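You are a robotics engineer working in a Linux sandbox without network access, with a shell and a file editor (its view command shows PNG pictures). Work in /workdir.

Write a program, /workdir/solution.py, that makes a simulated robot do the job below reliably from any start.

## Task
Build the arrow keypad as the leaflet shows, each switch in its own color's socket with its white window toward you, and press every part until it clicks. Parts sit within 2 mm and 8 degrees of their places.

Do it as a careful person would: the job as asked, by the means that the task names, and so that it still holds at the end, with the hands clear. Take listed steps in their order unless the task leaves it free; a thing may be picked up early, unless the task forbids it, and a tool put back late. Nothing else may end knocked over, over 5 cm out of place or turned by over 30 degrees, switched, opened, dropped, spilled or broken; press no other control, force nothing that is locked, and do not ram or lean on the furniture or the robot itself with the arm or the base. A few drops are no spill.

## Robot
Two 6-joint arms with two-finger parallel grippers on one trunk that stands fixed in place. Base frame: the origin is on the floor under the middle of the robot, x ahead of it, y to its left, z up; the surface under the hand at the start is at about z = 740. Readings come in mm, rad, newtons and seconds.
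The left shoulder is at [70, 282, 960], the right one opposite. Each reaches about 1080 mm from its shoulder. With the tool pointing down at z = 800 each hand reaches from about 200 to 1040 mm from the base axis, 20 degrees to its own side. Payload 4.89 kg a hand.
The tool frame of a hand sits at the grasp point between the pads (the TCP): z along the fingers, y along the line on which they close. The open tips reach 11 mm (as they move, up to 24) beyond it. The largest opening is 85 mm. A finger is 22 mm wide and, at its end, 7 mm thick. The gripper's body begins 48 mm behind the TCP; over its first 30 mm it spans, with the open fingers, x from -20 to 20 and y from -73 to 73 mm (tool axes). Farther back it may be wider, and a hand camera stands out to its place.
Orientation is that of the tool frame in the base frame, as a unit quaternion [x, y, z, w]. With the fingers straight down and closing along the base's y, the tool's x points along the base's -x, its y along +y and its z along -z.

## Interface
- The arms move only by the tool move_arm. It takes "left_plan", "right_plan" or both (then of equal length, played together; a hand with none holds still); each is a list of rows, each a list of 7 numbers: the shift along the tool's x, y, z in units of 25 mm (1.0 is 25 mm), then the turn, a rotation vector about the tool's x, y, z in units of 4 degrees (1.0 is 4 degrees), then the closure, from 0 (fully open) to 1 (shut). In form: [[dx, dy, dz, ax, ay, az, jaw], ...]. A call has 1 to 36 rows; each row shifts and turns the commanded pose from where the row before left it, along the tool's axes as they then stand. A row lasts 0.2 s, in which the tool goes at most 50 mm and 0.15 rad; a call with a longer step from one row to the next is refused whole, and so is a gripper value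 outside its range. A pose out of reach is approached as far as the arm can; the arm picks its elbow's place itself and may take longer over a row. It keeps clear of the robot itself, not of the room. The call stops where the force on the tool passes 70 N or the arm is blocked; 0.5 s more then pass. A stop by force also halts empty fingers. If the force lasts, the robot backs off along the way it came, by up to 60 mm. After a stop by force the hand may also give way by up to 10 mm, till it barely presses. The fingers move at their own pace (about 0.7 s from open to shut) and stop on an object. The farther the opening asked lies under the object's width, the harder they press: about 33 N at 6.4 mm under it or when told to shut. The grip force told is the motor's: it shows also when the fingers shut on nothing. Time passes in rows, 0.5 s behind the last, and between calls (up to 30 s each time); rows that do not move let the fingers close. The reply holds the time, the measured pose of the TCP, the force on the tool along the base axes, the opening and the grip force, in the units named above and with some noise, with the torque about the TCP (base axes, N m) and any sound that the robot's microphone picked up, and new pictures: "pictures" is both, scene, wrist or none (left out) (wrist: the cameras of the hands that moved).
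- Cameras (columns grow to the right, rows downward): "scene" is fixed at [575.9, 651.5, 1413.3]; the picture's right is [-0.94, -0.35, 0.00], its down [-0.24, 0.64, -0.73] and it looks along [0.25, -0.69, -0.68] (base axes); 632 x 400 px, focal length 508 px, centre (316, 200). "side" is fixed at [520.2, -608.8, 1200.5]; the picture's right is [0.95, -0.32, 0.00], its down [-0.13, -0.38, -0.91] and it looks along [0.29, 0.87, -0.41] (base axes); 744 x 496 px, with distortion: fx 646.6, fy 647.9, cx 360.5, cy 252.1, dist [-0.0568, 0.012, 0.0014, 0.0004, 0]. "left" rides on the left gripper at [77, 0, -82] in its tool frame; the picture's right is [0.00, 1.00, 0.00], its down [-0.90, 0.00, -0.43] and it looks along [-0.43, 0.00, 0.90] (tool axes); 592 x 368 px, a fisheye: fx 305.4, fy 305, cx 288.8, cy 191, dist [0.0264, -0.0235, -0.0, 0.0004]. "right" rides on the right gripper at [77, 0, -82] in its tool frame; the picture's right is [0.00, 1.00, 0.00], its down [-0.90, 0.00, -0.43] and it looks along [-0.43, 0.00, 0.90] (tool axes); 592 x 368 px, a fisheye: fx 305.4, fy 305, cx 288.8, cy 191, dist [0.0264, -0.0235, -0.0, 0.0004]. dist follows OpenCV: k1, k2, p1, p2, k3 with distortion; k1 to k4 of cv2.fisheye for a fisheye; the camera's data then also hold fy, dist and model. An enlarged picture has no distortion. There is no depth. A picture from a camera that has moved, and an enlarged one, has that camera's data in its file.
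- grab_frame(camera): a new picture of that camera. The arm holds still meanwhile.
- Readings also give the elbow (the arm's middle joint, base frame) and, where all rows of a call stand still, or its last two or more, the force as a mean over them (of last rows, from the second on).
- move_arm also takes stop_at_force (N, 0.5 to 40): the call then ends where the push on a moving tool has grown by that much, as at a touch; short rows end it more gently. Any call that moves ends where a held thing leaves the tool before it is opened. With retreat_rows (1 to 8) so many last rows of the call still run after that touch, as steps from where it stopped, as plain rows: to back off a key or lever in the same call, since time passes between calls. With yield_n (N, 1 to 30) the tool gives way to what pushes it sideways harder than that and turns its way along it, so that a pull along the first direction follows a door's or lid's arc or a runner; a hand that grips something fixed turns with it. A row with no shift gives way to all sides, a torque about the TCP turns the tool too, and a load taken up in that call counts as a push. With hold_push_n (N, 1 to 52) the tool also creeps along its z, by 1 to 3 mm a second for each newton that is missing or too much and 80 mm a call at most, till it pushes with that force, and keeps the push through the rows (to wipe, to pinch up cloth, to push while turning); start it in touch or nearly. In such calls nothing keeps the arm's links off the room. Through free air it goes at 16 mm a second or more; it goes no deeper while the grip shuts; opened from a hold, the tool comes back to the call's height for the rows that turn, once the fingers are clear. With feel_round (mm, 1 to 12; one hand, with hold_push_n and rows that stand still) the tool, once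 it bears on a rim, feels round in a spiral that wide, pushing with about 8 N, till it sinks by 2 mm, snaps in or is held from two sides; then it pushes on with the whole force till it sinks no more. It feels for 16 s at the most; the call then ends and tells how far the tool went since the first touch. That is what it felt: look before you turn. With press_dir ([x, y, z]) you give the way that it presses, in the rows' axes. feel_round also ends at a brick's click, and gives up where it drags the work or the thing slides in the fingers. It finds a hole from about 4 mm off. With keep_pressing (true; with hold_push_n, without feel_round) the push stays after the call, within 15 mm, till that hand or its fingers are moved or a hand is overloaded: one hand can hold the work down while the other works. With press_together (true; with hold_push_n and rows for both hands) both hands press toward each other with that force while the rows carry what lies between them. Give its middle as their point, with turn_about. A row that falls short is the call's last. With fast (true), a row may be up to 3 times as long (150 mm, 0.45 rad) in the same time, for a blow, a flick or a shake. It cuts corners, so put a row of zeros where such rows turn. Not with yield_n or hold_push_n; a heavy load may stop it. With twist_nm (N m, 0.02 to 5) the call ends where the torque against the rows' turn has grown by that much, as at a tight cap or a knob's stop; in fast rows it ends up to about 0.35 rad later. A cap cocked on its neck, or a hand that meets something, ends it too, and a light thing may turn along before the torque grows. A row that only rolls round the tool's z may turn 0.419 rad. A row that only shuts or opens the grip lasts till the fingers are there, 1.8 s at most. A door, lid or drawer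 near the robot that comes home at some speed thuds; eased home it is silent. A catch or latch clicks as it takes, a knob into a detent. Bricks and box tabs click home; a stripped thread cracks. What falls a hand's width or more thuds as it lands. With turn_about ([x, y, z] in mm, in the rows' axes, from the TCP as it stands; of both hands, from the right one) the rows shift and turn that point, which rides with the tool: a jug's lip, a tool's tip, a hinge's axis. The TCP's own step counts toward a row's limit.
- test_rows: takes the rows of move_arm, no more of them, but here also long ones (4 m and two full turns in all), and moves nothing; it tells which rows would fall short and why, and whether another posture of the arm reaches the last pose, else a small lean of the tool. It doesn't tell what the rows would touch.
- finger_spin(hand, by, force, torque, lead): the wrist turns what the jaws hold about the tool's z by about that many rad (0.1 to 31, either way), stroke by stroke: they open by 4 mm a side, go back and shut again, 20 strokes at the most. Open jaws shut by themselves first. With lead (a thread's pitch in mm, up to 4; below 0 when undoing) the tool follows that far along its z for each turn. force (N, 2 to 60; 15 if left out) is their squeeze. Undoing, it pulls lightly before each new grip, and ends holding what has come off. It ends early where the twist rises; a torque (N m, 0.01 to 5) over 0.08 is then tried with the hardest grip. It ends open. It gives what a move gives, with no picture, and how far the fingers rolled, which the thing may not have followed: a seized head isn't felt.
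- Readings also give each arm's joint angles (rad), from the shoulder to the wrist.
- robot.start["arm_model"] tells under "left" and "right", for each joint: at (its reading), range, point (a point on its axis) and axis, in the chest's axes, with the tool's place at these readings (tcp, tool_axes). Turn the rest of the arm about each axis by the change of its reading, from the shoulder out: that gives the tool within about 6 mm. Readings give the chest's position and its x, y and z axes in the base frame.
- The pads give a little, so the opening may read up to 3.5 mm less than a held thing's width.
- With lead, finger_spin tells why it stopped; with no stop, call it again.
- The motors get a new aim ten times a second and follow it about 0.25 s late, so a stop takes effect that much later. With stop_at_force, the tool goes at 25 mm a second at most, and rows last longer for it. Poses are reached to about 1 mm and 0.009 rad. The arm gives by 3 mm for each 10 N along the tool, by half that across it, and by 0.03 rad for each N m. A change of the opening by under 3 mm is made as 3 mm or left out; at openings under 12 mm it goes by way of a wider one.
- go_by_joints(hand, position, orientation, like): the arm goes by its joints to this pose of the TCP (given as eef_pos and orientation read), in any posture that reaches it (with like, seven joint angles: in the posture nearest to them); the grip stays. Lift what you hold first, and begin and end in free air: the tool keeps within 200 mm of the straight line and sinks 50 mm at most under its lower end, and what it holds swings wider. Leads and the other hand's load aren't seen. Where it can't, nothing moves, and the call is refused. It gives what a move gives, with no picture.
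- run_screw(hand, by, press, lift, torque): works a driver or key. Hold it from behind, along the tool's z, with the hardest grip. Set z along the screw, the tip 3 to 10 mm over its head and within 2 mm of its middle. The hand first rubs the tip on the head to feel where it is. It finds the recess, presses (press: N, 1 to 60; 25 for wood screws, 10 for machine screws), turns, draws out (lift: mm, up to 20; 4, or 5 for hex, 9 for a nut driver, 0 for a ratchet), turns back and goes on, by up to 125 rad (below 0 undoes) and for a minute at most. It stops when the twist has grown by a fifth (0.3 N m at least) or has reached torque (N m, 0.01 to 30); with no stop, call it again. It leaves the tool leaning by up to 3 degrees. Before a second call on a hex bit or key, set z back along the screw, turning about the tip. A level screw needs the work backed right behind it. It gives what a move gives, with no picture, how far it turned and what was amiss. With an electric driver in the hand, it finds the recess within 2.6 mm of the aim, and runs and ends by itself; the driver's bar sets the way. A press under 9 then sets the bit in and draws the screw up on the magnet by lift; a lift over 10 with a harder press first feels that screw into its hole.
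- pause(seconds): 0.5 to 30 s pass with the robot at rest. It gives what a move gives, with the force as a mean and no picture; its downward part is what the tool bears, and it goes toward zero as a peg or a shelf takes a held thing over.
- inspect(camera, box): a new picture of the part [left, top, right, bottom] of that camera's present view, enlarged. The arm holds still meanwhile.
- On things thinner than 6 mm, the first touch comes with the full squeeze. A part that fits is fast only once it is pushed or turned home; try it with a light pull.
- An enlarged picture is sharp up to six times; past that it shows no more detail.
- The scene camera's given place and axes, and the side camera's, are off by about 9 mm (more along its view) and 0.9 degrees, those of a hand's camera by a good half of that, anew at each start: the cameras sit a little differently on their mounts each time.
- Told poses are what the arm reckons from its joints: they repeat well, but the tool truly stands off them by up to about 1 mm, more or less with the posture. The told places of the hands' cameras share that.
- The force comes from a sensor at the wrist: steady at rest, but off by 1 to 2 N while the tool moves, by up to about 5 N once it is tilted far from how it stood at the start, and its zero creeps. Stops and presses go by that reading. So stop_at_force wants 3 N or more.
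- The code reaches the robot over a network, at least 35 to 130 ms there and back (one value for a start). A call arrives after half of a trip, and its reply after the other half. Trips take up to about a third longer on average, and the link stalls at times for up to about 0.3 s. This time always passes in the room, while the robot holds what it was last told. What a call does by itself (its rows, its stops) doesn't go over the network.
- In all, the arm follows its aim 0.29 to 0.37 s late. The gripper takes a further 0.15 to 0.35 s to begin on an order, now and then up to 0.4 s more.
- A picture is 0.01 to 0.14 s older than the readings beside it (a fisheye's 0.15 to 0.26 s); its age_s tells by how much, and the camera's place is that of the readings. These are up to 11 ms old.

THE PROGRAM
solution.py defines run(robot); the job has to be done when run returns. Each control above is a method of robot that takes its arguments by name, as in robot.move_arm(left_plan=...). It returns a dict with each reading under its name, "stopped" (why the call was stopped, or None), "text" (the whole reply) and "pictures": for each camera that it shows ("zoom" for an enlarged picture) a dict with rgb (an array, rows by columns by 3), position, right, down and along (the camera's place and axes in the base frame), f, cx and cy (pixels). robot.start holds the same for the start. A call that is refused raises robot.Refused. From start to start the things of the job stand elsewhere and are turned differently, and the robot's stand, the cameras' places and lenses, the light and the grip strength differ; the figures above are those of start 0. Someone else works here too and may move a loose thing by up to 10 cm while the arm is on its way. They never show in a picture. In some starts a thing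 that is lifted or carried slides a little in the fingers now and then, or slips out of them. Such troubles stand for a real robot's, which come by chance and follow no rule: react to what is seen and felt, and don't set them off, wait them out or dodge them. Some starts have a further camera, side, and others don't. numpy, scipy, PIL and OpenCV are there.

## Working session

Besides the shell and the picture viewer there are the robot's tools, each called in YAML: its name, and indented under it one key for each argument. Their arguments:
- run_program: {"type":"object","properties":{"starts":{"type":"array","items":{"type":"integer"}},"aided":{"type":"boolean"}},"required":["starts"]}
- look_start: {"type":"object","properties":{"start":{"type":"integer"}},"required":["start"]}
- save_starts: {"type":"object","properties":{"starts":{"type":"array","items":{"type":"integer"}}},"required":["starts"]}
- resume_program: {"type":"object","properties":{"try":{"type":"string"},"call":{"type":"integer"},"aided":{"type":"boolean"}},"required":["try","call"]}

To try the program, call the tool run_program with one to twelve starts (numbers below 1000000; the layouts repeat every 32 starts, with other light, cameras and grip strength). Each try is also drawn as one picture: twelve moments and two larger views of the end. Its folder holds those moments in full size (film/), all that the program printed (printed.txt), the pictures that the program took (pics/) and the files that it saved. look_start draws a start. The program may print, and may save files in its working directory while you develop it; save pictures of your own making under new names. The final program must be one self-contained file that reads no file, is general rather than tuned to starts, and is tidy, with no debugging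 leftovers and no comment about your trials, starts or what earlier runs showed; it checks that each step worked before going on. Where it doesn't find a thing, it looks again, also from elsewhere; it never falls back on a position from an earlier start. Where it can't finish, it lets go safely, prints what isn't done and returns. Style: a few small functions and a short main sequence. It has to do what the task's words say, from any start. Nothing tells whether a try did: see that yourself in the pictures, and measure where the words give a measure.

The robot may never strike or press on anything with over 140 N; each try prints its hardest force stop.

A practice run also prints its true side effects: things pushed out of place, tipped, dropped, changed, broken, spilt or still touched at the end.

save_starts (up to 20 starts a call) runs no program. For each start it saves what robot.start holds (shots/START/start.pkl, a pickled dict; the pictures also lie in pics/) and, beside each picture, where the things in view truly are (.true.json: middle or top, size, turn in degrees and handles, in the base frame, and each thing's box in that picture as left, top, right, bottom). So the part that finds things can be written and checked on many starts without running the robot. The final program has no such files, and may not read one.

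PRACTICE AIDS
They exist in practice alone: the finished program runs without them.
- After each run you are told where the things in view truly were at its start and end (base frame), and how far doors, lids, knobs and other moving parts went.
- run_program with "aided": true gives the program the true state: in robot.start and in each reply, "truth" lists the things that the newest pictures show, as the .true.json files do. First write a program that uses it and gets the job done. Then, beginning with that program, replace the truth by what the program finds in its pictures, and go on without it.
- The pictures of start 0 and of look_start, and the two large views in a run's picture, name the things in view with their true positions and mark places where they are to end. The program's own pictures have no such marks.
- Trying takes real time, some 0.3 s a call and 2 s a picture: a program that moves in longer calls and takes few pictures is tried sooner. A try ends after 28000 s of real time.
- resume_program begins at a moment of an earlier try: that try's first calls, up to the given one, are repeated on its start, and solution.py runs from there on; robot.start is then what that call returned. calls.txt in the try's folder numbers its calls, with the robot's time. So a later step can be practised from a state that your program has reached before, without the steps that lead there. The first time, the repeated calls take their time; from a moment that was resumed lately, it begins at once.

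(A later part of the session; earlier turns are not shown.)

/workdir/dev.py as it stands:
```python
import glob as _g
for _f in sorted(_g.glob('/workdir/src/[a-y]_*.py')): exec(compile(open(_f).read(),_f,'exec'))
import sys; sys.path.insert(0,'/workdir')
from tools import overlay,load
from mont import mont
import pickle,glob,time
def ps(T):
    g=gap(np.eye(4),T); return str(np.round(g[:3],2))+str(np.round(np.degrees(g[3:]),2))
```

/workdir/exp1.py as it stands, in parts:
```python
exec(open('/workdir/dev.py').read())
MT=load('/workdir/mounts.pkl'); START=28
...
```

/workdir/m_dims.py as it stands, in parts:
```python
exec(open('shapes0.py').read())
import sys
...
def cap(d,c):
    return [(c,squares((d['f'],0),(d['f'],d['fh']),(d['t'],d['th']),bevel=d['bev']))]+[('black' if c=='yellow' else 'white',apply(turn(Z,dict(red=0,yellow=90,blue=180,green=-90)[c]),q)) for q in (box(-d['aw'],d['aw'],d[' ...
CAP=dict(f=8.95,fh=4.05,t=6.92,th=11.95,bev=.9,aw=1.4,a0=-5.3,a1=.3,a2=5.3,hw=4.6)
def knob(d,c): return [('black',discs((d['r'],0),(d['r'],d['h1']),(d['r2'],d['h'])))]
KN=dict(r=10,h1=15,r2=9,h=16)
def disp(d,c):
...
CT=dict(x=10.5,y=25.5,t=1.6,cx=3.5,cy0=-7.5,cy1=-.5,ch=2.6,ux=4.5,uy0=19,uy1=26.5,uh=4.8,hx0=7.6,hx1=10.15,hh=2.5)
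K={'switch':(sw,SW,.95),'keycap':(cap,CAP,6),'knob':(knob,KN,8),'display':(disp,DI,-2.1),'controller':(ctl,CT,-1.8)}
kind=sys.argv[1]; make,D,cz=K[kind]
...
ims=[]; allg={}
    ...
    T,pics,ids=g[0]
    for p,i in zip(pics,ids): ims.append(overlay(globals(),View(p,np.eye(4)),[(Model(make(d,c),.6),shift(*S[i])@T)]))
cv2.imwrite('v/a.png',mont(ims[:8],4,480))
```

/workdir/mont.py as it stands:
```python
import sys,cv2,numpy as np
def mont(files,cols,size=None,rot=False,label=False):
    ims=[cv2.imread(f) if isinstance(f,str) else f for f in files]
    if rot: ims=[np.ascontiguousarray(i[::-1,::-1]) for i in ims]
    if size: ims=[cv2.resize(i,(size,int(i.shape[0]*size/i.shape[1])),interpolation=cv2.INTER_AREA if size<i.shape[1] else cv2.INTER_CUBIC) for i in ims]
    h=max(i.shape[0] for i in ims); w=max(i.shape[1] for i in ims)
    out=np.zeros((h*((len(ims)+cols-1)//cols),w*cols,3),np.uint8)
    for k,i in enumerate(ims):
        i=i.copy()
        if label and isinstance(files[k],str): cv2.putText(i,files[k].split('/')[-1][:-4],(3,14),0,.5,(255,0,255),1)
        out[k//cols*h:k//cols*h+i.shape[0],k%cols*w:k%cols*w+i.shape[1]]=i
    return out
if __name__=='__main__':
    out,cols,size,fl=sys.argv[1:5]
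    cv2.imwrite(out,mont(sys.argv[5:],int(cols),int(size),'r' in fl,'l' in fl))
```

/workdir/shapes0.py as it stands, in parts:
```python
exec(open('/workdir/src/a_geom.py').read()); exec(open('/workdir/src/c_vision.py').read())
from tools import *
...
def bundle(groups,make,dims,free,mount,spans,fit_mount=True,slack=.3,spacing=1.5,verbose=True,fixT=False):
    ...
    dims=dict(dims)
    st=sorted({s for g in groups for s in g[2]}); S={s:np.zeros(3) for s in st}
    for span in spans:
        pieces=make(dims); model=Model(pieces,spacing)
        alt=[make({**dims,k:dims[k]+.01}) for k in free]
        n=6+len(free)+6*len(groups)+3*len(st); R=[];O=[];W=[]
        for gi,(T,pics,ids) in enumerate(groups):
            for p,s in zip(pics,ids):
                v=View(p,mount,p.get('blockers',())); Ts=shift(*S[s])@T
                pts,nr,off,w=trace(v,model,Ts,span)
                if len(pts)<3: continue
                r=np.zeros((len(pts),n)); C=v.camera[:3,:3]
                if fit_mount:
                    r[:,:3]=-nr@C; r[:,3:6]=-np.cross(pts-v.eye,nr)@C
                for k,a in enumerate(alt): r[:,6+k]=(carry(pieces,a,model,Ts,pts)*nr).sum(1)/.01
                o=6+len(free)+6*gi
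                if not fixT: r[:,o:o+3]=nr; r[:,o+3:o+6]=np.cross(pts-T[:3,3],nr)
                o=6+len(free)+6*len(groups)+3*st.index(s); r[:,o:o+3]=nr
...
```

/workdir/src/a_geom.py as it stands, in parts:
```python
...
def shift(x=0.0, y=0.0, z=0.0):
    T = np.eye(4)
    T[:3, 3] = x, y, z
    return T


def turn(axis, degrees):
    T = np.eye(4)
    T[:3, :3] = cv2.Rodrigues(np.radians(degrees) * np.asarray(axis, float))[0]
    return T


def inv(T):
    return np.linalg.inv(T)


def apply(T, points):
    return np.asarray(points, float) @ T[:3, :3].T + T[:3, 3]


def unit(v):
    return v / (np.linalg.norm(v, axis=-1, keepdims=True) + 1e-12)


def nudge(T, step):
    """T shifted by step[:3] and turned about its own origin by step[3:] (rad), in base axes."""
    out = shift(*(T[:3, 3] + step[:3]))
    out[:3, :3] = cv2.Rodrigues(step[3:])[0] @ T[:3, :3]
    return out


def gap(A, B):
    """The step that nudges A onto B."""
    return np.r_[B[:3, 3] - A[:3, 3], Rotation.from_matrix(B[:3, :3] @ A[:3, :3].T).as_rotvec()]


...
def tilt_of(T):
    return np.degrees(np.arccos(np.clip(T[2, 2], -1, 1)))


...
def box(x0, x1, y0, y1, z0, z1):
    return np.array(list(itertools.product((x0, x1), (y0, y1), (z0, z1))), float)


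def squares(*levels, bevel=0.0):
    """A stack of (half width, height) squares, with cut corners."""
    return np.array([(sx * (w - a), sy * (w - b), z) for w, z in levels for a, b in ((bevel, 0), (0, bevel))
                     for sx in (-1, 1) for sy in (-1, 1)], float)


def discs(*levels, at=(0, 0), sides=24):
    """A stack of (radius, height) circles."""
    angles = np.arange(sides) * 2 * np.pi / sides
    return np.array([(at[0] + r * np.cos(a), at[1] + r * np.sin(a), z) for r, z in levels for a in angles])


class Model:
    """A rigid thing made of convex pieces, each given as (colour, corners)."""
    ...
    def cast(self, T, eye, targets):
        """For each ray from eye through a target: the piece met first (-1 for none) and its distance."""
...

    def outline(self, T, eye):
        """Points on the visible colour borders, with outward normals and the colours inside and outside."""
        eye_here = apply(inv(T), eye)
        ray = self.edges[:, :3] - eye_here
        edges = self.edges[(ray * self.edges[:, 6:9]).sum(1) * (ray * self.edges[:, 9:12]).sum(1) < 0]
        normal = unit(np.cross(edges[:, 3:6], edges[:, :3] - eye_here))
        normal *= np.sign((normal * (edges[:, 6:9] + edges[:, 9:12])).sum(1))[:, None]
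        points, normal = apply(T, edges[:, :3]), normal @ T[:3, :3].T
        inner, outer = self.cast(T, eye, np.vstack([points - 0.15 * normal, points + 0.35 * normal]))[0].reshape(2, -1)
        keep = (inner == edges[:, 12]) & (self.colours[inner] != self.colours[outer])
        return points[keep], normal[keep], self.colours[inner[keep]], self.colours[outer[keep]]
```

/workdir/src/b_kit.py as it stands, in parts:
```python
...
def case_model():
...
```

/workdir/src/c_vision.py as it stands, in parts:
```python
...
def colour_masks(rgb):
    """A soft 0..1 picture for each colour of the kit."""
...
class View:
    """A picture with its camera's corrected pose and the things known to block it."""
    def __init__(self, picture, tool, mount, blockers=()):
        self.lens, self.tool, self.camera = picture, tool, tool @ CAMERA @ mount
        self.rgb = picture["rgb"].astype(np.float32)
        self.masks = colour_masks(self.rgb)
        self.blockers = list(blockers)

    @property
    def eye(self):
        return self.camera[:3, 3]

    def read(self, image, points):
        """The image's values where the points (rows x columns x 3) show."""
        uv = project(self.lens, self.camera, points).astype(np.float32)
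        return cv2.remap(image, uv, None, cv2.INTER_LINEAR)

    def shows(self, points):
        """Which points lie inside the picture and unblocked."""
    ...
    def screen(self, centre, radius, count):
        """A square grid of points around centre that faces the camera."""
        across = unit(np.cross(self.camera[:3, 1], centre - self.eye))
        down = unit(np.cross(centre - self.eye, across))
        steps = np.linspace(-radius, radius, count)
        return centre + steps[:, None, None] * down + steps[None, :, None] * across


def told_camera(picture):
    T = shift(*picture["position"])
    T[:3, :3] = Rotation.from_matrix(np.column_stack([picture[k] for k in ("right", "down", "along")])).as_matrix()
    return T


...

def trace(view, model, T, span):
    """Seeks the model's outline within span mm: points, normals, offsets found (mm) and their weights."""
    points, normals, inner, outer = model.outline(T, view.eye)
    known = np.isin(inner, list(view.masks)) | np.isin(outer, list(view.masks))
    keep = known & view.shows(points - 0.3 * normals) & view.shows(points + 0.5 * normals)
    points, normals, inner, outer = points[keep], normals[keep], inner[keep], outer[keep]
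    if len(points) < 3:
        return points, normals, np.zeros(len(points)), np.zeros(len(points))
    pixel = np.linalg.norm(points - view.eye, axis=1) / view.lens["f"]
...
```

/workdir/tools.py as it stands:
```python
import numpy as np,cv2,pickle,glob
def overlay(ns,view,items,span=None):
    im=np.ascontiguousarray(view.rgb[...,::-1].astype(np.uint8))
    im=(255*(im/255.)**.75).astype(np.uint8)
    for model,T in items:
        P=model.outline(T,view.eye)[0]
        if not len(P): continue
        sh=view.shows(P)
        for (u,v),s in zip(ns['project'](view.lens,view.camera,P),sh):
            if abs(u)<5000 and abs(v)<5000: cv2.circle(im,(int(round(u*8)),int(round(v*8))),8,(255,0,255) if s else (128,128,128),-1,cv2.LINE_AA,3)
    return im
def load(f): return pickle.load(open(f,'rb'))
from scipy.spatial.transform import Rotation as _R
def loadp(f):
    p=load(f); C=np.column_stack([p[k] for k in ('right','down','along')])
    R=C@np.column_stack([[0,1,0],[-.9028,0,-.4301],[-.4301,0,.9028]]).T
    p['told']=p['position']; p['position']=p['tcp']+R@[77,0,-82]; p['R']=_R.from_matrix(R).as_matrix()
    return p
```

View /workdir/v/a.png

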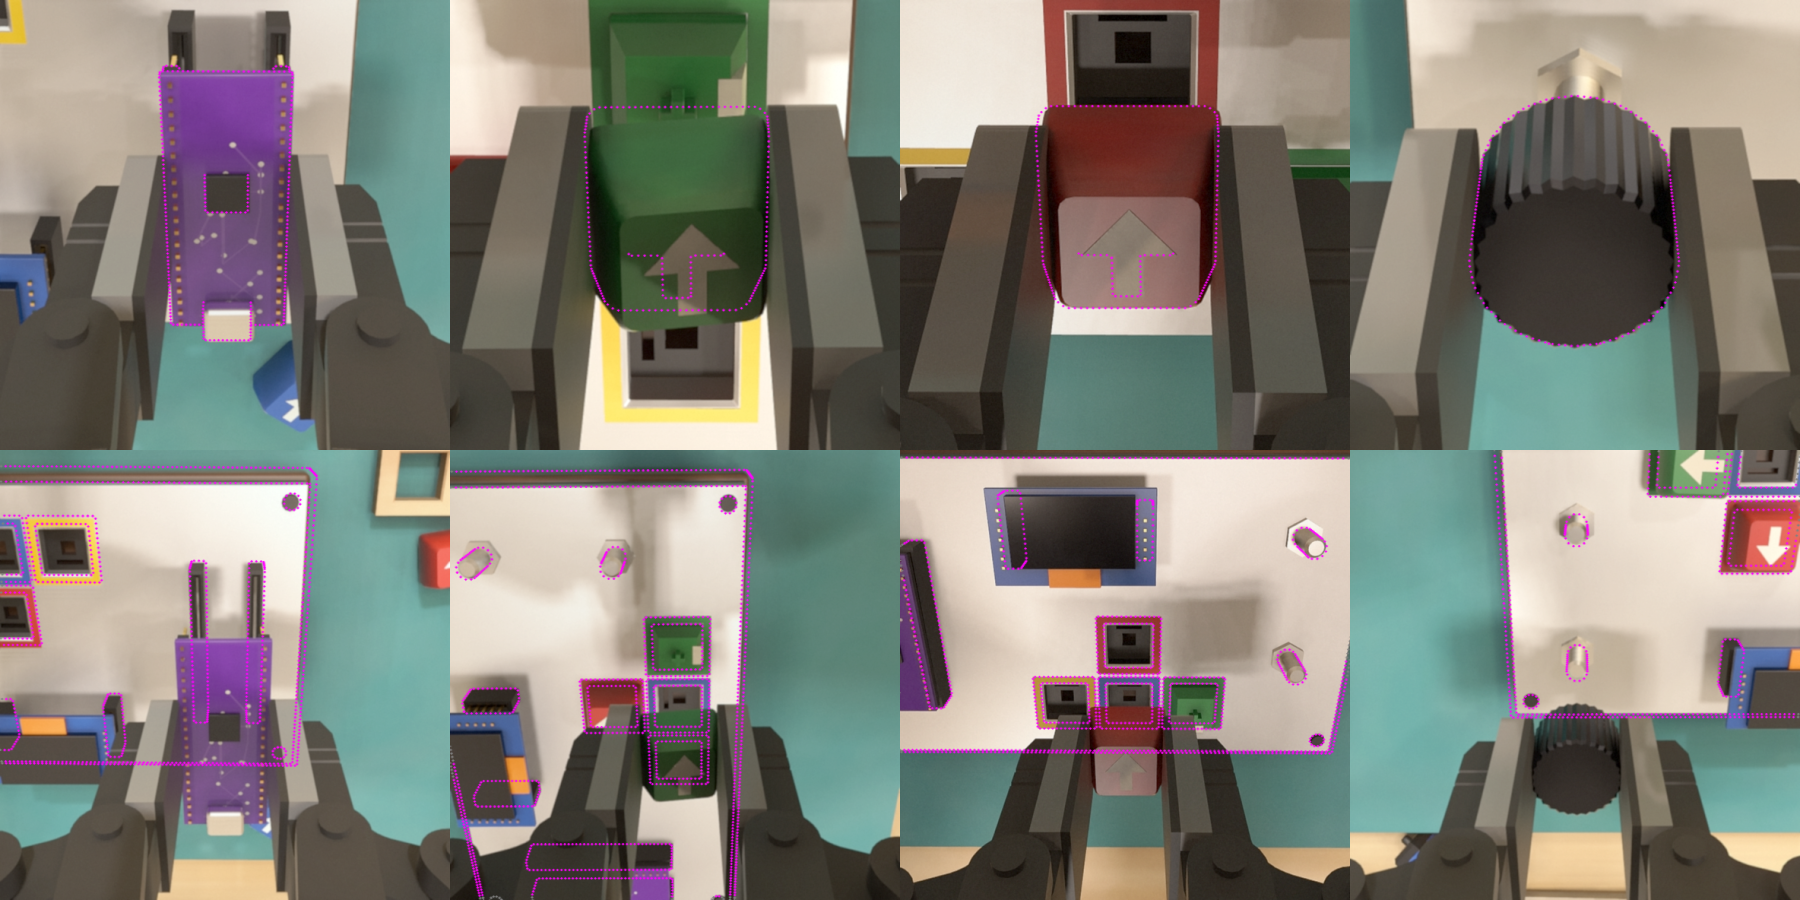

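```bash
cd /workdir && python3 - <<'EOF'
s=open('src/a_geom.py').read()
old=s[s.index("    def outline(self"):]
new='''    def outline(self, T, eye):
        """Points on the visible colour borders and creases, with outward normals and the colours on both sides."""
        ray = self.edges[:, :3] - apply(inv(T), eye)
        first, second = (ray * self.edges[:, 6:9]).sum(1), (ray * self.edges[:, 9:12]).sum(1)
        crease = (first < 0) & (second < 0) & ((self.edges[:, 6:9] * self.edges[:, 9:12]).sum(1) < 0.5)
        use = (first * second < 0) | crease
        edges, crease = self.edges[use], crease[use]
        normal = unit(np.cross(edges[:, 3:6], ray[use]))
        normal *= np.where((normal * (edges[:, 6:9] + edges[:, 9:12])).sum(1) < 0, -1, 1)[:, None]
        points, normal = apply(T, edges[:, :3]), normal @ T[:3, :3].T
        inner, outer = self.cast(T, eye, np.vstack([points - 0.15 * normal, points + 0.35 * normal]))[0].reshape(2, -1)
        keep = (inner == edges[:, 12]) & np.where(crease, outer == inner, self.colours[inner] != self.colours[outer])
        keep &= self.colours[inner] != "rough"
        return points[keep], normal[keep], self.colours[inner[keep]], self.colours[outer[keep]]
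'''
s=s.replace(old,new); open('src/a_geom.py','w').write(s)

s=open('src/c_vision.py').read()
s=s.replace("        self.masks = colour_masks(self.rgb)\n","        self.masks = colour_masks(self.rgb)\n        self.tones = np.log(cv2.GaussianBlur(self.rgb, (0, 0), 0.8) + 25)\n")
old=s[s.index("def trace("):]
new='''def falls(profiles):
    """By how much each profile falls at each of its inner samples."""
    total = np.cumsum(profiles, axis=1)
    return (2 * total[:, 5:-5] - total[:, :-10] - total[:, 10:]) / 5


def trace(view, model, T, span):
    """Seeks the model's edges within span mm: points, normals, offsets found (mm), weights, which are borders."""
    points, normals, inner, outer = model.outline(T, view.eye)
    keep = view.shows(points - 0.3 * normals) & view.shows(points + 0.4 * normals)
    points, normals, inner, outer = points[keep], normals[keep], inner[keep], outer[keep]
    if not len(points):
        return points, normals, np.zeros(0), np.zeros(0), np.zeros(0, bool)
    pixel = np.linalg.norm(points - view.eye, axis=1) / view.lens["f"]
    steps = np.maximum(span, 6 * pixel)[:, None] * np.linspace(-1.25, 1.25, 41)
    lines = points[:, None] + steps[..., None] * normals[:, None]
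    border, profile = inner != outer, np.zeros(steps.shape)
    for sign, side in ((-1, outer), (1, inner)):
        for colour in set(side[border]) & set(view.masks):
            profile[border & (side == colour)] = sign * view.read(view.masks[colour], lines[border & (side == colour)])
    contrast = np.linalg.norm(falls(view.read(view.tones, lines)), axis=2)
    strength = 0.5 * falls(profile) + 0.7 * contrast / (contrast + 0.2)
    best = (strength * np.exp(-0.5 * np.linspace(-0.9, 0.9, 31) ** 2)).argmax(1)
    rows = np.arange(len(points))
    offsets = (steps[rows, best + 5] + steps[rows, best + 6]) / 2
    for _ in range(2 if span < 1 else 0):
        steps = offsets[:, None] + pixel[:, None] * np.linspace(-4, 4, 17)
        colours = view.read(view.rgb, points[:, None] + steps[..., None] * normals[:, None])
        colours -= colours[:, -2:].mean(1, keepdims=True)
        change = colours[:, :2].mean(1, keepdims=True)
        inside = np.clip((colours * change).sum(2) / ((change ** 2).sum(2) + 1e-6), 0, 1)
        offsets += (inside.sum(1) / 2 - 4.25) * pixel
    return points, normals, offsets, np.clip(2 * strength[rows, best] - 0.35, 0, 1), border


def refine(views, model, T, spans=(3, 2, 1.2, 0.7, 0.5, 0.5), trust=(30, 60), slack=0.3):
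    """Fits the model's pose to the views; returns it with the share of its borders that were found.

    trust: how far off T may be (mm, degrees); slack: how far off each camera's place may be (mm).
    """
    start, shifts, found = T, np.zeros((len(views), 3)), 0.0
    prior = np.r_[np.broadcast_to(trust[0], 3), np.radians(np.broadcast_to(trust[1], 3)), [slack] * shifts.size] ** -2.0
    for span in spans:
        traced = []
        for i, view in enumerate(views):
            points, normals, *rest = trace(view, model, shift(*shifts[i]) @ T, span)
            row = np.zeros((len(points), len(prior)))
            row[:, :3] = row[:, 6 + 3 * i:9 + 3 * i] = normals
            row[:, 3:6] = np.cross(points - T[:3, 3], normals)
            traced.append((row, *rest))
        rows, offsets, weights, border = map(np.concatenate, zip(*traced))
        step, home = np.zeros(len(prior)), np.r_[gap(T, start), -shifts.ravel()]
        for scale in span * np.array([1, 0.5, 0.3, 0.2]):
            weight = weights / (1 + ((offsets - rows @ step) / scale) ** 2) ** 2 / (0.6 * span) ** 2
            step = np.linalg.solve(rows.T @ (rows * weight[:, None]) + np.diag(prior),
                                   rows.T @ (weight * offsets) + prior * home)
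        T, shifts = nudge(T, step[:6]), shifts + step[6:].reshape(-1, 3)
        hits = np.minimum(2 * weights, 1) * (abs(offsets - rows @ step) < 0.2 + 0.1 * span)
        found = hits[border].sum() / max(border.sum(), 20)
    return T, found
'''
s=s.replace(old,new); open('src/c_vision.py','w').write(s)
s=open('shapes0.py').read()
s=s.replace("exec(open('/workdir/src/a_geom.py').read()); exec(open('/workdir/src/c_vision.py').read())","exec(open('/workdir/dev.py').read())")
s=s.replace("v=View(p,mount,p.get('blockers',()))","v=View(p,told_camera(p)@inv(CAMERA),mount,p.get('blockers',()))").replace("pts,nr,off,w=trace","pts,nr,off,w,_=trace")
open('shapes0.py','w').write(s)
s=open('m_dims.py').read()
s=s.replace("View(p,np.eye(4))","View(p,told_camera(p)@inv(CAMERA),np.eye(4))").replace("11,12.05","d['th']-.01,d['ah']").replace("(11,12.05)","(d['th']-.01,d['ah'])").replace("hw=4.6)","hw=4.6,ah=12.1)")
s=s.replace("def knob(d,c): return [('black',discs((d['r'],0),(d['r'],d['h1']),(d['r2'],d['h'])))]","def knob(d,c): return [('black',discs((d['r2'],0),(d['r'],.6),(d['r'],d['h']-.6),(d['r2'],d['h'])))]").replace("KN=dict(r=10,h1=15,r2=9,h=16)","KN=dict(r=10,r2=9.4,h=16)")
s=s.replace("""K={'switch'""","""def cas(d,c):
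    return [('white',box(-d['px'],d['px'],-d['py'],d['py'],-d['pt'],0)),('rough',box(-d['bx'],d['bx'],-d['by'],d['by'],-20,-d['pt']))]+case_model().pieces[2:]
CA=dict(px=84,py=50,pt=.3,bx=86,by=52)
K={'switch'""")
s+='''
'''
open('m_dims.py','w').write(s)
EOF
export OMP_NUM_THREADS=1 OPENBLAS_NUM_THREADS=1; python3 m_dims.py keycap | cut -c1-200; cp v/a.png v/c1.png; python3 m_dims.py knob | head -3;  python3 m_dims.py switch | grep -v '^  '; python3 m_dims.py display; python3 m_dims.py controller | head -1
cat > m_x.py <<'EOF'
exec(open('dev.py').read())
M=load('mounts.pkl'); m=case_model(); ims=[]
for i in (0,1,2,3):
    p=load(f'runs/010_start0/left_case{i}.pkl'); t=p['truth']; v=View(p,p['tool'],M[0,'left'])
    T,ok=refine([v],m,shift(*t['centre'][:2],770)@turn(Z,t['yaw']),(6,4,3,2,1.2,.7,.5,.5))
    for a in ((78,-46),):
        G=v.screen(apply(T,(*a,-5)),20,450); im=(255*(v.read(v.rgb,G)[...,::-1]/255)**.6).astype(np.uint8).copy()
        P=m.outline(T,v.eye)[0]; c=G[225,225]; n=unit(c-v.eye); Q=v.eye+(P-v.eye)*(((c-v.eye)@n)/((P-v.eye)@n))[:,None]
        for q in Q: cv2.circle(im,(int(round((q-G[0,0])@unit(G[0,1]-G[0,0])*449/40)),int(round((q-G[0,0])@unit(G[1,0]-G[0,0])*449/40))),1,(255,0,255),-1)
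        ims.append(im)
cv2.imwrite('v/a.png',np.vstack([mont(ims,4),cv2.resize(cv2.imread('v/c1.png')[:480],(1800,450))]))
EOF
python3 m_x.py
```

```text
green {'f': 8.87, 'fh': 4.29, 't': 6.65, 'th': 12.25, 'bev': 0.76, 'aw': 1.34, 'a0': -5.01, 'a1': 0.0, 'a2': 5.28, 'hw': 4.48, 'ah': 12.45}
    [ 0.2  0.4 -6.5] z 739.5 yaw 0.0 tilt 0.4
    [-0.3 -0.3 -6.1] z 749.89 yaw 0.2 tilt 0.3
    [ 0.4  0.4 -6.9] z 739.06 yaw -0.2 tilt 0.6
    [ 0.1  0.  -5.7] z 750.27 yaw -0.3 tilt 0.7
red {'f': 8.87, 'fh': 4.47, 't': 6.67, 'th': 12.28, 'bev': 0.81, 'aw': 1.32, 'a0': -5.04, 'a1': -0.03, 'a2': 5.24, 'hw': 4.47, 'ah': 12.48}
    [ 0.1  0.2 -6.5] z 749.46 yaw -0.2 tilt 0.3
    [ 0.3 -0.1 -6.2] z 749.81 yaw -0.4 tilt 0.2
    [-0.9  0.2 -6.9] z 749.12 yaw -0.3 tilt 0.7
    [-1.3  1.5 -6.9] z 739.08 yaw -0.3 tilt 0.6
yellow {'f': 8.94, 'fh': 4.35, 't': 6.65, 'th': 12.12, 'bev': 0.93, 'aw': 1.32, 'a0': -5.02, 'a1': -0.03, 'a2': 5.22, 'hw': 4.45, 'ah': 12.3}
    [-0.1  0.1 -6.3] z 749.66 yaw 0.4 tilt 0.2
    [ 0.3 -0.1 -6. ] z 749.97 yaw -0.2 tilt 0.2
    [-0.5  1.1 -6.5] z 739.48 yaw 0.2 tilt 0.2
blue {'f': 8.97, 'fh': 4.3, 't': 6.64, 'th': 12.21, 'bev': 0.97, 'aw': 1.33, 'a0': -5.03, 'a1': -0.04, 'a2': 5.25, 'hw': 4.48, 'ah': 12.4}
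    [ 0.3 -0.2 -6.3] z 749.73 yaw -0.2 tilt 0.1
    [-0.7  0.8 -6.7] z 749.3 yaw -0.0 tilt 0.4
knurled {'r': 10.0, 'r2': 9.65, 'h': 15.77}
    [-0.1  0.2 -8.4] z 749.57 yaw -1.3 tilt 0.3
    [-0.  -0.2 -8.3] z 749.68 yaw 1.9 tilt 0.2
blue {'f': 7.82, 'fh': 2.49, 't': 5.93, 'th': 6.7, 's': 2.0, 'sh': 10.26, 'wx': 3.05, 'wy0': 7.26, 'wy1': 4.7, 'wh': 6.81, 'b': 6.98, 'bh': 3.13, 'b2': 5.63, 'bh2': 5.18, 'ph': 8.3}
red {'f': 7.8, 'fh': 2.53, 't': 5.92, 'th': 6.72, 's': 2.01, 'sh': 10.28, 'wx': 3.07, 'wy0': 7.24, 'wy1': 4.54, 'wh': 6.85, 'b': 6.97, 'bh': 3.12, 'b2': 5.38, 'bh2': 5.38, 'ph': 8.3}
yellow {'f': 7.81, 'fh': 2.5, 't': 5.92, 'th': 6.7, 's': 2.01, 'sh': 10.27, 'wx': 3.05, 'wy0': 7.25, 'wy1': 4.55, 'wh': 6.81, 'b': 6.98, 'bh': 3.13, 'b2': 6.76, 'bh2': 3.39, 'ph': 8.3}
green {'f': 7.8, 'fh': 2.54, 't': 5.93, 'th': 6.74, 's': 1.99, 'sh': 10.27, 'wx': 3.05, 'wy0': 7.26, 'wy1': 4.57, 'wh': 6.87, 'b': 7.0, 'bh': 3.1, 'b2': 4.97, 'bh2': 5.85, 'ph': 8.3}
display {'x': 22.05, 'y': 13.0, 't': 1.4, 'sx': 16.51, 'sy0': -7.51, 'sy1': 11.46, 'sh': 3.86, 'rx': 7.03, 'ry0': -13.12, 'rh': 2.78}
    [-0.2  0.6  2.4] z 758.42 yaw -0.1 tilt 0.3
    [ 0.  -0.2  2.4] z 758.38 yaw 0.1 tilt 0.4
purple {'x': 10.52, 'y': 25.65, 't': 1.45, 'cx': 3.62, 'cy0': -7.62, 'cy1': -0.38, 'ch': 2.61, 'ux': 4.37, 'uy0': 19.54, 'uy1': 26.58, 'uh': 4.22, 'hx0': 7.69, 'hx1': 10.17, 'hh': 2.51}
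```

View /workdir/v/a.png

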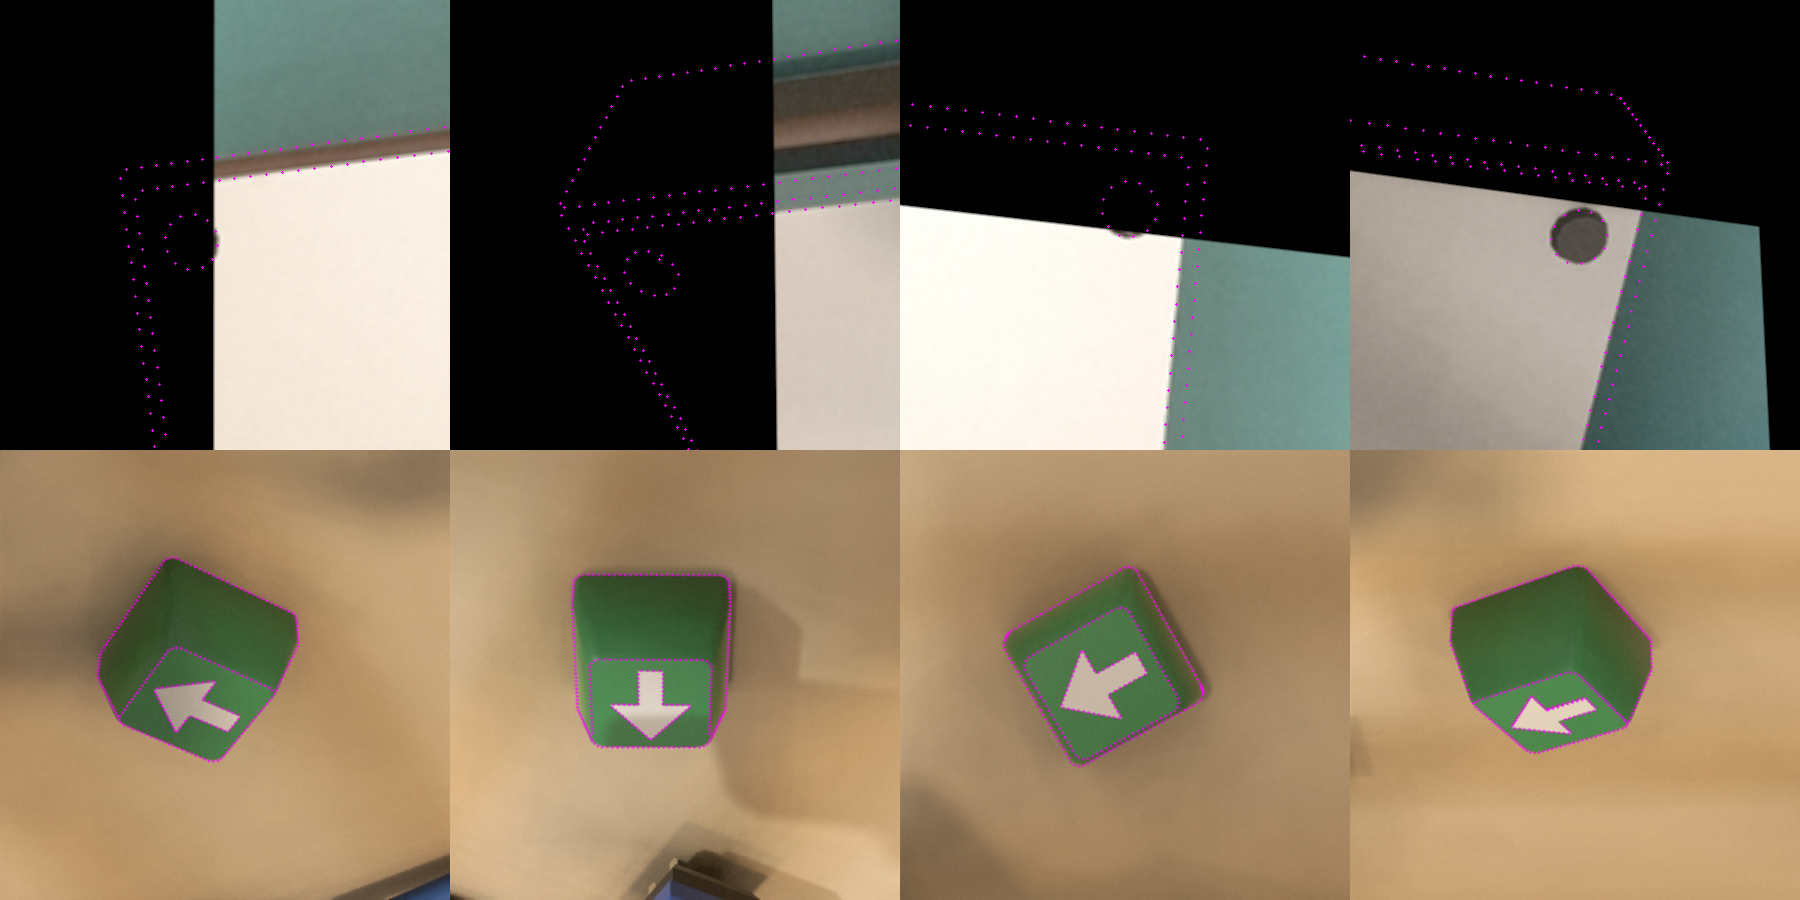

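```bash
cd /workdir && cat > src/b_kit.py <<'EOF'


# ---------------------------------------------------------------- the kit (X right, Y back, Z up, as on the leaflet)

SOCKETS = {"blue": (12, -30), "red": (12, -8), "yellow": (-10, -30), "green": (34, -30)}
ARROWS = {"blue": 180, "red": 0, "yellow": 90, "green": -90}
SHAFTS = (64, 28), (64, -12)
DISPLAY_AT, CONTROLLER_AT = (-2, 31), (-60, 0)
STRIPS = [box(x - 2.2, x + 2.2, y - half, y + half, 0, 8.5)
          for x, y, half in ((-68.89, 0, 26.8), (-51.11, 0, 26.8), (-21, 31, 10.25), (17, 31, 7.7))]
CASE_HEIGHT = 20


def case_pieces():
    pieces = [("white", box(-84, 84, -50, 50, -0.1, 0)), ("rough", box(-86, 86, -52, 52, -CASE_HEIGHT, -0.1))]
    for colour, place in SOCKETS.items():
        pieces += [(colour, squares((10.4, 0), (10.4, 0.02)) + (*place, 0)),
                   ("white", squares((8, 0), (8, 0.04)) + (*place, 0))]
    pieces += [("black", strip) for strip in STRIPS]
    pieces += [("black", discs((2.5, 0), (2.5, 0.5), at=at, sides=12)) for at in itertools.product((-79, 79), (-45, 45))]
    return pieces + [("rough", discs((3, 0), (3, 13), at=at, sides=8)) for at in SHAFTS]


def switch_pieces(colour):
    return [(colour, squares((7.8, 0), (7.8, 2.5), (5.92, 6.7))),
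            (colour, box(-2, 2, -0.6, 0.6, 6, 10.3)), (colour, box(-0.6, 0.6, -2, 2, 6, 10.3)),
            ("white", box(-3.05, 3.05, -7.25, -4.55, 2.5, 6.85)),
            ("black", squares((6.97, 0), (6.97, -3.1), (5.7, -5))),
            ("rough", discs((2, -4), (2, -7.3), (1.2, -8.3), sides=8))]


def keycap_pieces(colour):
    head = np.array([(x, y, z) for x, y in ((-4.5, 0), (4.5, 0), (0, 5.25)) for z in (11.99, 12.15)])
    arrow = [apply(turn(Z, ARROWS[colour]), corners) for corners in (head, box(-1.33, 1.33, -5, 0, 11.99, 12.15))]
    return ([(colour, squares((8.95, 0), (8.95, 4), (6.67, 12), bevel=0.9))]
            + [("black" if colour == "yellow" else "white", corners) for corners in arrow])


def knob_pieces():
    return [("black", discs((9.9, 0.1), (9.9, 15.6))), ("bore", discs((3.1, 0), (3.1, 1), sides=12))]


def display_pieces():
    return [("blue", box(-22, 22, -13, 13, 0, 1.5)), ("blue", box(-16.45, 16.45, -7.45, 11.45, 1, 3.9)),
            ("black", box(-16.5, 16.5, -7.5, 11.5, 3.85, 3.95)), ("orange", box(-7, 7, -13.1, -7.5, 1.5, 2.8)),
            ("rough", box(-20.3, -17.8, -8.9, 8.9, -2.5, 0)), ("rough", box(17.8, 20.3, -6.4, 6.4, -2.5, 0)),
            ("rough", box(-19.4, -18.7, -8, 8, -8.4, 0)), ("rough", box(18.7, 19.4, -5.4, 5.4, -8.4, 0))]


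def controller_pieces():
    return [("purple", box(-10.5, 10.5, -25.6, 25.6, 0, 1.5)), ("black", box(-3.6, 3.6, -7.6, -0.4, 1, 2.6)),
            ("silver", box(-4.35, 4.35, 19.5, 26.5, 1, 4.4))] + [
        ("rough", box(x - half, x + half, -24.1 - half, 24.1 + half, -depth, 0))
        for x in (-8.89, 8.89) for half, depth in ((1.27, 2.5), (0.35, 8.4))]
EOF
cat >> src/c_vision.py <<'EOF'


class Patch:
    """The blob of one colour that a view shows nearest to a place, on a coarse grid of points."""

    def __init__(self, view, colour, place, radius):
        self.view, self.colour = view, colour
        grid = view.screen(place, radius, 36)
        self.points = grid.reshape(-1, 3)
        self.seen = view.shows(self.points)
        self.mask = (view.read(view.masks[colour], grid).ravel() > 0.5) & self.seen
        count, labels = cv2.connectedComponents(self.mask.reshape(36, 36).astype(np.uint8))
        nearness = np.exp(-2 * np.sum((self.points - place) ** 2, axis=1) / radius ** 2)
        self.blob = self.mask & (labels.ravel() == np.bincount(labels.ravel(), nearness * self.mask, count).argmax())

    def drawn(self, model, T):
        return (model.colours[model.cast(T, self.view.eye, self.points)[0]] == self.colour) & self.seen

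    def overlap(self, model, T):
        drawn = self.drawn(model, T)
        return (drawn & self.mask).sum() / max((drawn | self.blob).sum(), 1)


def crossing(patches, masks, near):
    """The point nearest to the rays through the middles of the masks."""
    across, total = 0.002 * np.eye(3), 0.002 * near
    for patch, mask in zip(patches, masks):
        if mask.any():
            ray = unit(patch.points[mask].mean(0) - patch.view.eye)
            across, total = across + np.eye(3) - np.outer(ray, ray), total + patch.view.eye - ray * (ray @ patch.view.eye)
    return np.linalg.solve(across, total)


def attitudes(symmetry, upright):
    """Turns that cover all ways in which a thing can stand or lie, to within some 15 degrees."""
    leans = [np.eye(4)] if upright else [turn(Z, 137.5 * i) @ turn(Y, np.degrees(np.arccos(1 - (2 * i + 1) / 70)))
                                         for i in range(70)]
    return [lean @ turn(Z, spin) for lean in leans for spin in np.arange(0, symmetry, 10 if upright else 22.5)]


def recognise(views, part, place):
    """The pose of a part that the views show near a place, and how well it fits them (0 to 1)."""
    model, reach = part.model, part.model.radius + 5
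    for radius in (reach + 10, reach):
        patches = [Patch(view, part.colour, place, radius) for view in views]
        if not all(patch.blob.any() for patch in patches):
            return shift(*place), 0.0
        place = crossing(patches, [patch.blob for patch in patches], place)

    def overlap(T):
        return np.mean([patch.overlap(model, T) for patch in patches])

    def fitted(T, *options):
        T, found = refine(views, model, T, *options)
        lowest = apply(T, model.corners)[:, 2].min()
        return T, (found + overlap(T)) / 2 - 0.05 * max(TABLE - 2 - lowest, lowest - MAT - 2, 0)

    best = None, -np.inf
    for upright in (True, False):
        guesses = [shift(*place) @ T @ shift(*-model.centre) for T in attitudes(part.symmetry, upright)]
        guesses = [shift(*place - crossing(patches, [p.drawn(model, T) for p in patches], place)) @ T for T in guesses]
        fits = [fitted(T, (reach / 7, 2, 1.2, 0.7)) for T in sorted(guesses, key=overlap)[-2 if upright else -10:]]
        for T, _ in sorted(fits, key=lambda fit: fit[1])[-1 if upright else -3:]:
            best = max([best] + [fitted(T @ twin, (1.5, 1, 0.7, 0.5)) for twin in part.twins], key=lambda fit: fit[1])
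        if best[1] > 0.88:
            break
    return best
EOF
cat > src/e_parts.py <<'EOF'
TABLE, MAT = 740.0, 750.0
class Part:
    def __init__(self, name, colour, pieces, symmetry):
        self.name,self.colour,self.model,self.symmetry=name,colour,Model(pieces,0.7),symmetry
        self.twins=[turn(Z,a) for a in range(0,360,symmetry)] if symmetry>1 else [np.eye(4),shift(z=15.7)@turn(X,180)]
def mk(name):
    c=name.split()[0]
    if 'switch' in name: return Part(name,c,switch_pieces(c),90)
    if 'keycap' in name: return Part(name,c,keycap_pieces(c),90)
    if 'knob' in name: return Part(name,'black',knob_pieces(),1)
    if 'display' in name: return Part(name,'blue',display_pieces(),180)
    return Part(name,'purple',controller_pieces(),180)
EOF
cat > m_rec.py <<'EOF'
exec(open('dev.py').read())
M=load('mounts.pkl'); rng=np.random.default_rng(0); ims=[]; pair=[int(c) for c in sys.argv[1]]
for s in (0,28,11,17):
  for f in sorted(glob.glob(f'runs/010_start{s}/part_*_0.pkl')):
    pics=[load(g) for g in sorted(glob.glob(f[:-5]+'*.pkl'))]; t=pics[0]['truth']
    V=[View(p,p['tool'],M[s,p['side']]) for p in pics]; V=[V[i%len(V)] for i in pair]; part=mk(t['name']); t0=time.time()
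    T,sc=recognise(V,part,np.array(t['centre'])+rng.normal(0,2,3))
    e=apply(T,part.model.centre)-t['centre']; dy=(np.degrees(np.arctan2(T[1,0],T[0,0]))-t['yaw']+180)%360-180
    bad=np.linalg.norm(e)>2 or abs(tilt_of(T)-t['tilt'])>3 or (abs(dy)>2 and 'knob' not in f)
    if bad or sc<.88 or t['tilt']: 
        print(s,t['name'],'%.2f'%sc,e.round(1),'tilt %.1f/%d yaw %.1f low %.1f'%(tilt_of(T),t['tilt'],dy,apply(T,part.model.corners)[:,2].min()),'%.1fs'%(time.time()-t0),'BAD' if bad else '')
        if bad or sc<.8: ims+=[overlay(globals(),v,[(part.model,T)]) for v in V]
cv2.imwrite('v/a.png',mont(ims[:24],6,300))
EOF
export OMP_NUM_THREADS=1 OPENBLAS_NUM_THREADS=1; time python3 m_rec.py 01
```

```text
0 blue keycap 0.87 [-0.5 -0.1  0. ] tilt 104.6/105 yaw 0.1 low 739.9 1.1s 
0 display module -0.39 [ 11.6  -3.3 -19. ] tilt 156.5/0 yaw -101.8 low 724.4 2.6s BAD
0 green key switch 0.84 [-0.5  0.9 -0.3] tilt 90.5/90 yaw -166.5 low 739.8 1.5s BAD
0 knurled knob 0.86 [-0.4  1.3  0.3] tilt 90.1/90 yaw -179.6 low 740.4 0.5s 
28 blue key switch 0.82 [-0.   0.3 -0.1] tilt 75.4/75 yaw 0.0 low 740.1 1.6s 
28 purple controller module 0.84 [ 0.3 -0.6 -0.7] tilt 0.2/0 yaw -0.0 low 749.9 2.5s 
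28 yellow key switch 0.00 [3.2 2.6 2.3] tilt 0.0/0 yaw -15.0 low 752.0 0.0s BAD
11 blue key switch 0.90 [ 0.   0.8 -0.5] tilt 75.1/75 yaw 0.3 low 739.7 1.6s 
11 blue keycap 0.00 [-2.6 -1.3  7.9] tilt 0.0/0 yaw -45.0 low 757.9 0.0s BAD
11 display module 0.30 [-6.1  3.2  4.4] tilt 152.4/15 yaw -103.9 low 741.3 2.9s BAD
11 green key switch 0.90 [-0.6  0.9 -0.7] tilt 26.5/26 yaw 0.2 low 749.4 0.2s 
11 yellow keycap 0.94 [ 0.   0.9 -0.3] tilt 179.6/180 yaw -179.6 low 739.6 1.0s BAD
17 display module 0.23 [ 2.6  2.2 -2. ] tilt 28.1/15 yaw -11.1 low 733.8 2.9s BAD
17 purple controller module 0.86 [-0.3  0.   0.1] tilt 0.1/0 yaw 0.6 low 750.7 2.6s 
17 red key switch 0.87 [-1.2  0.6 -0.7] tilt 75.2/75 yaw -0.5 low 739.5 1.6s 
real	0m37.069s
user	0m36.240s
sys	0m0.600s
```

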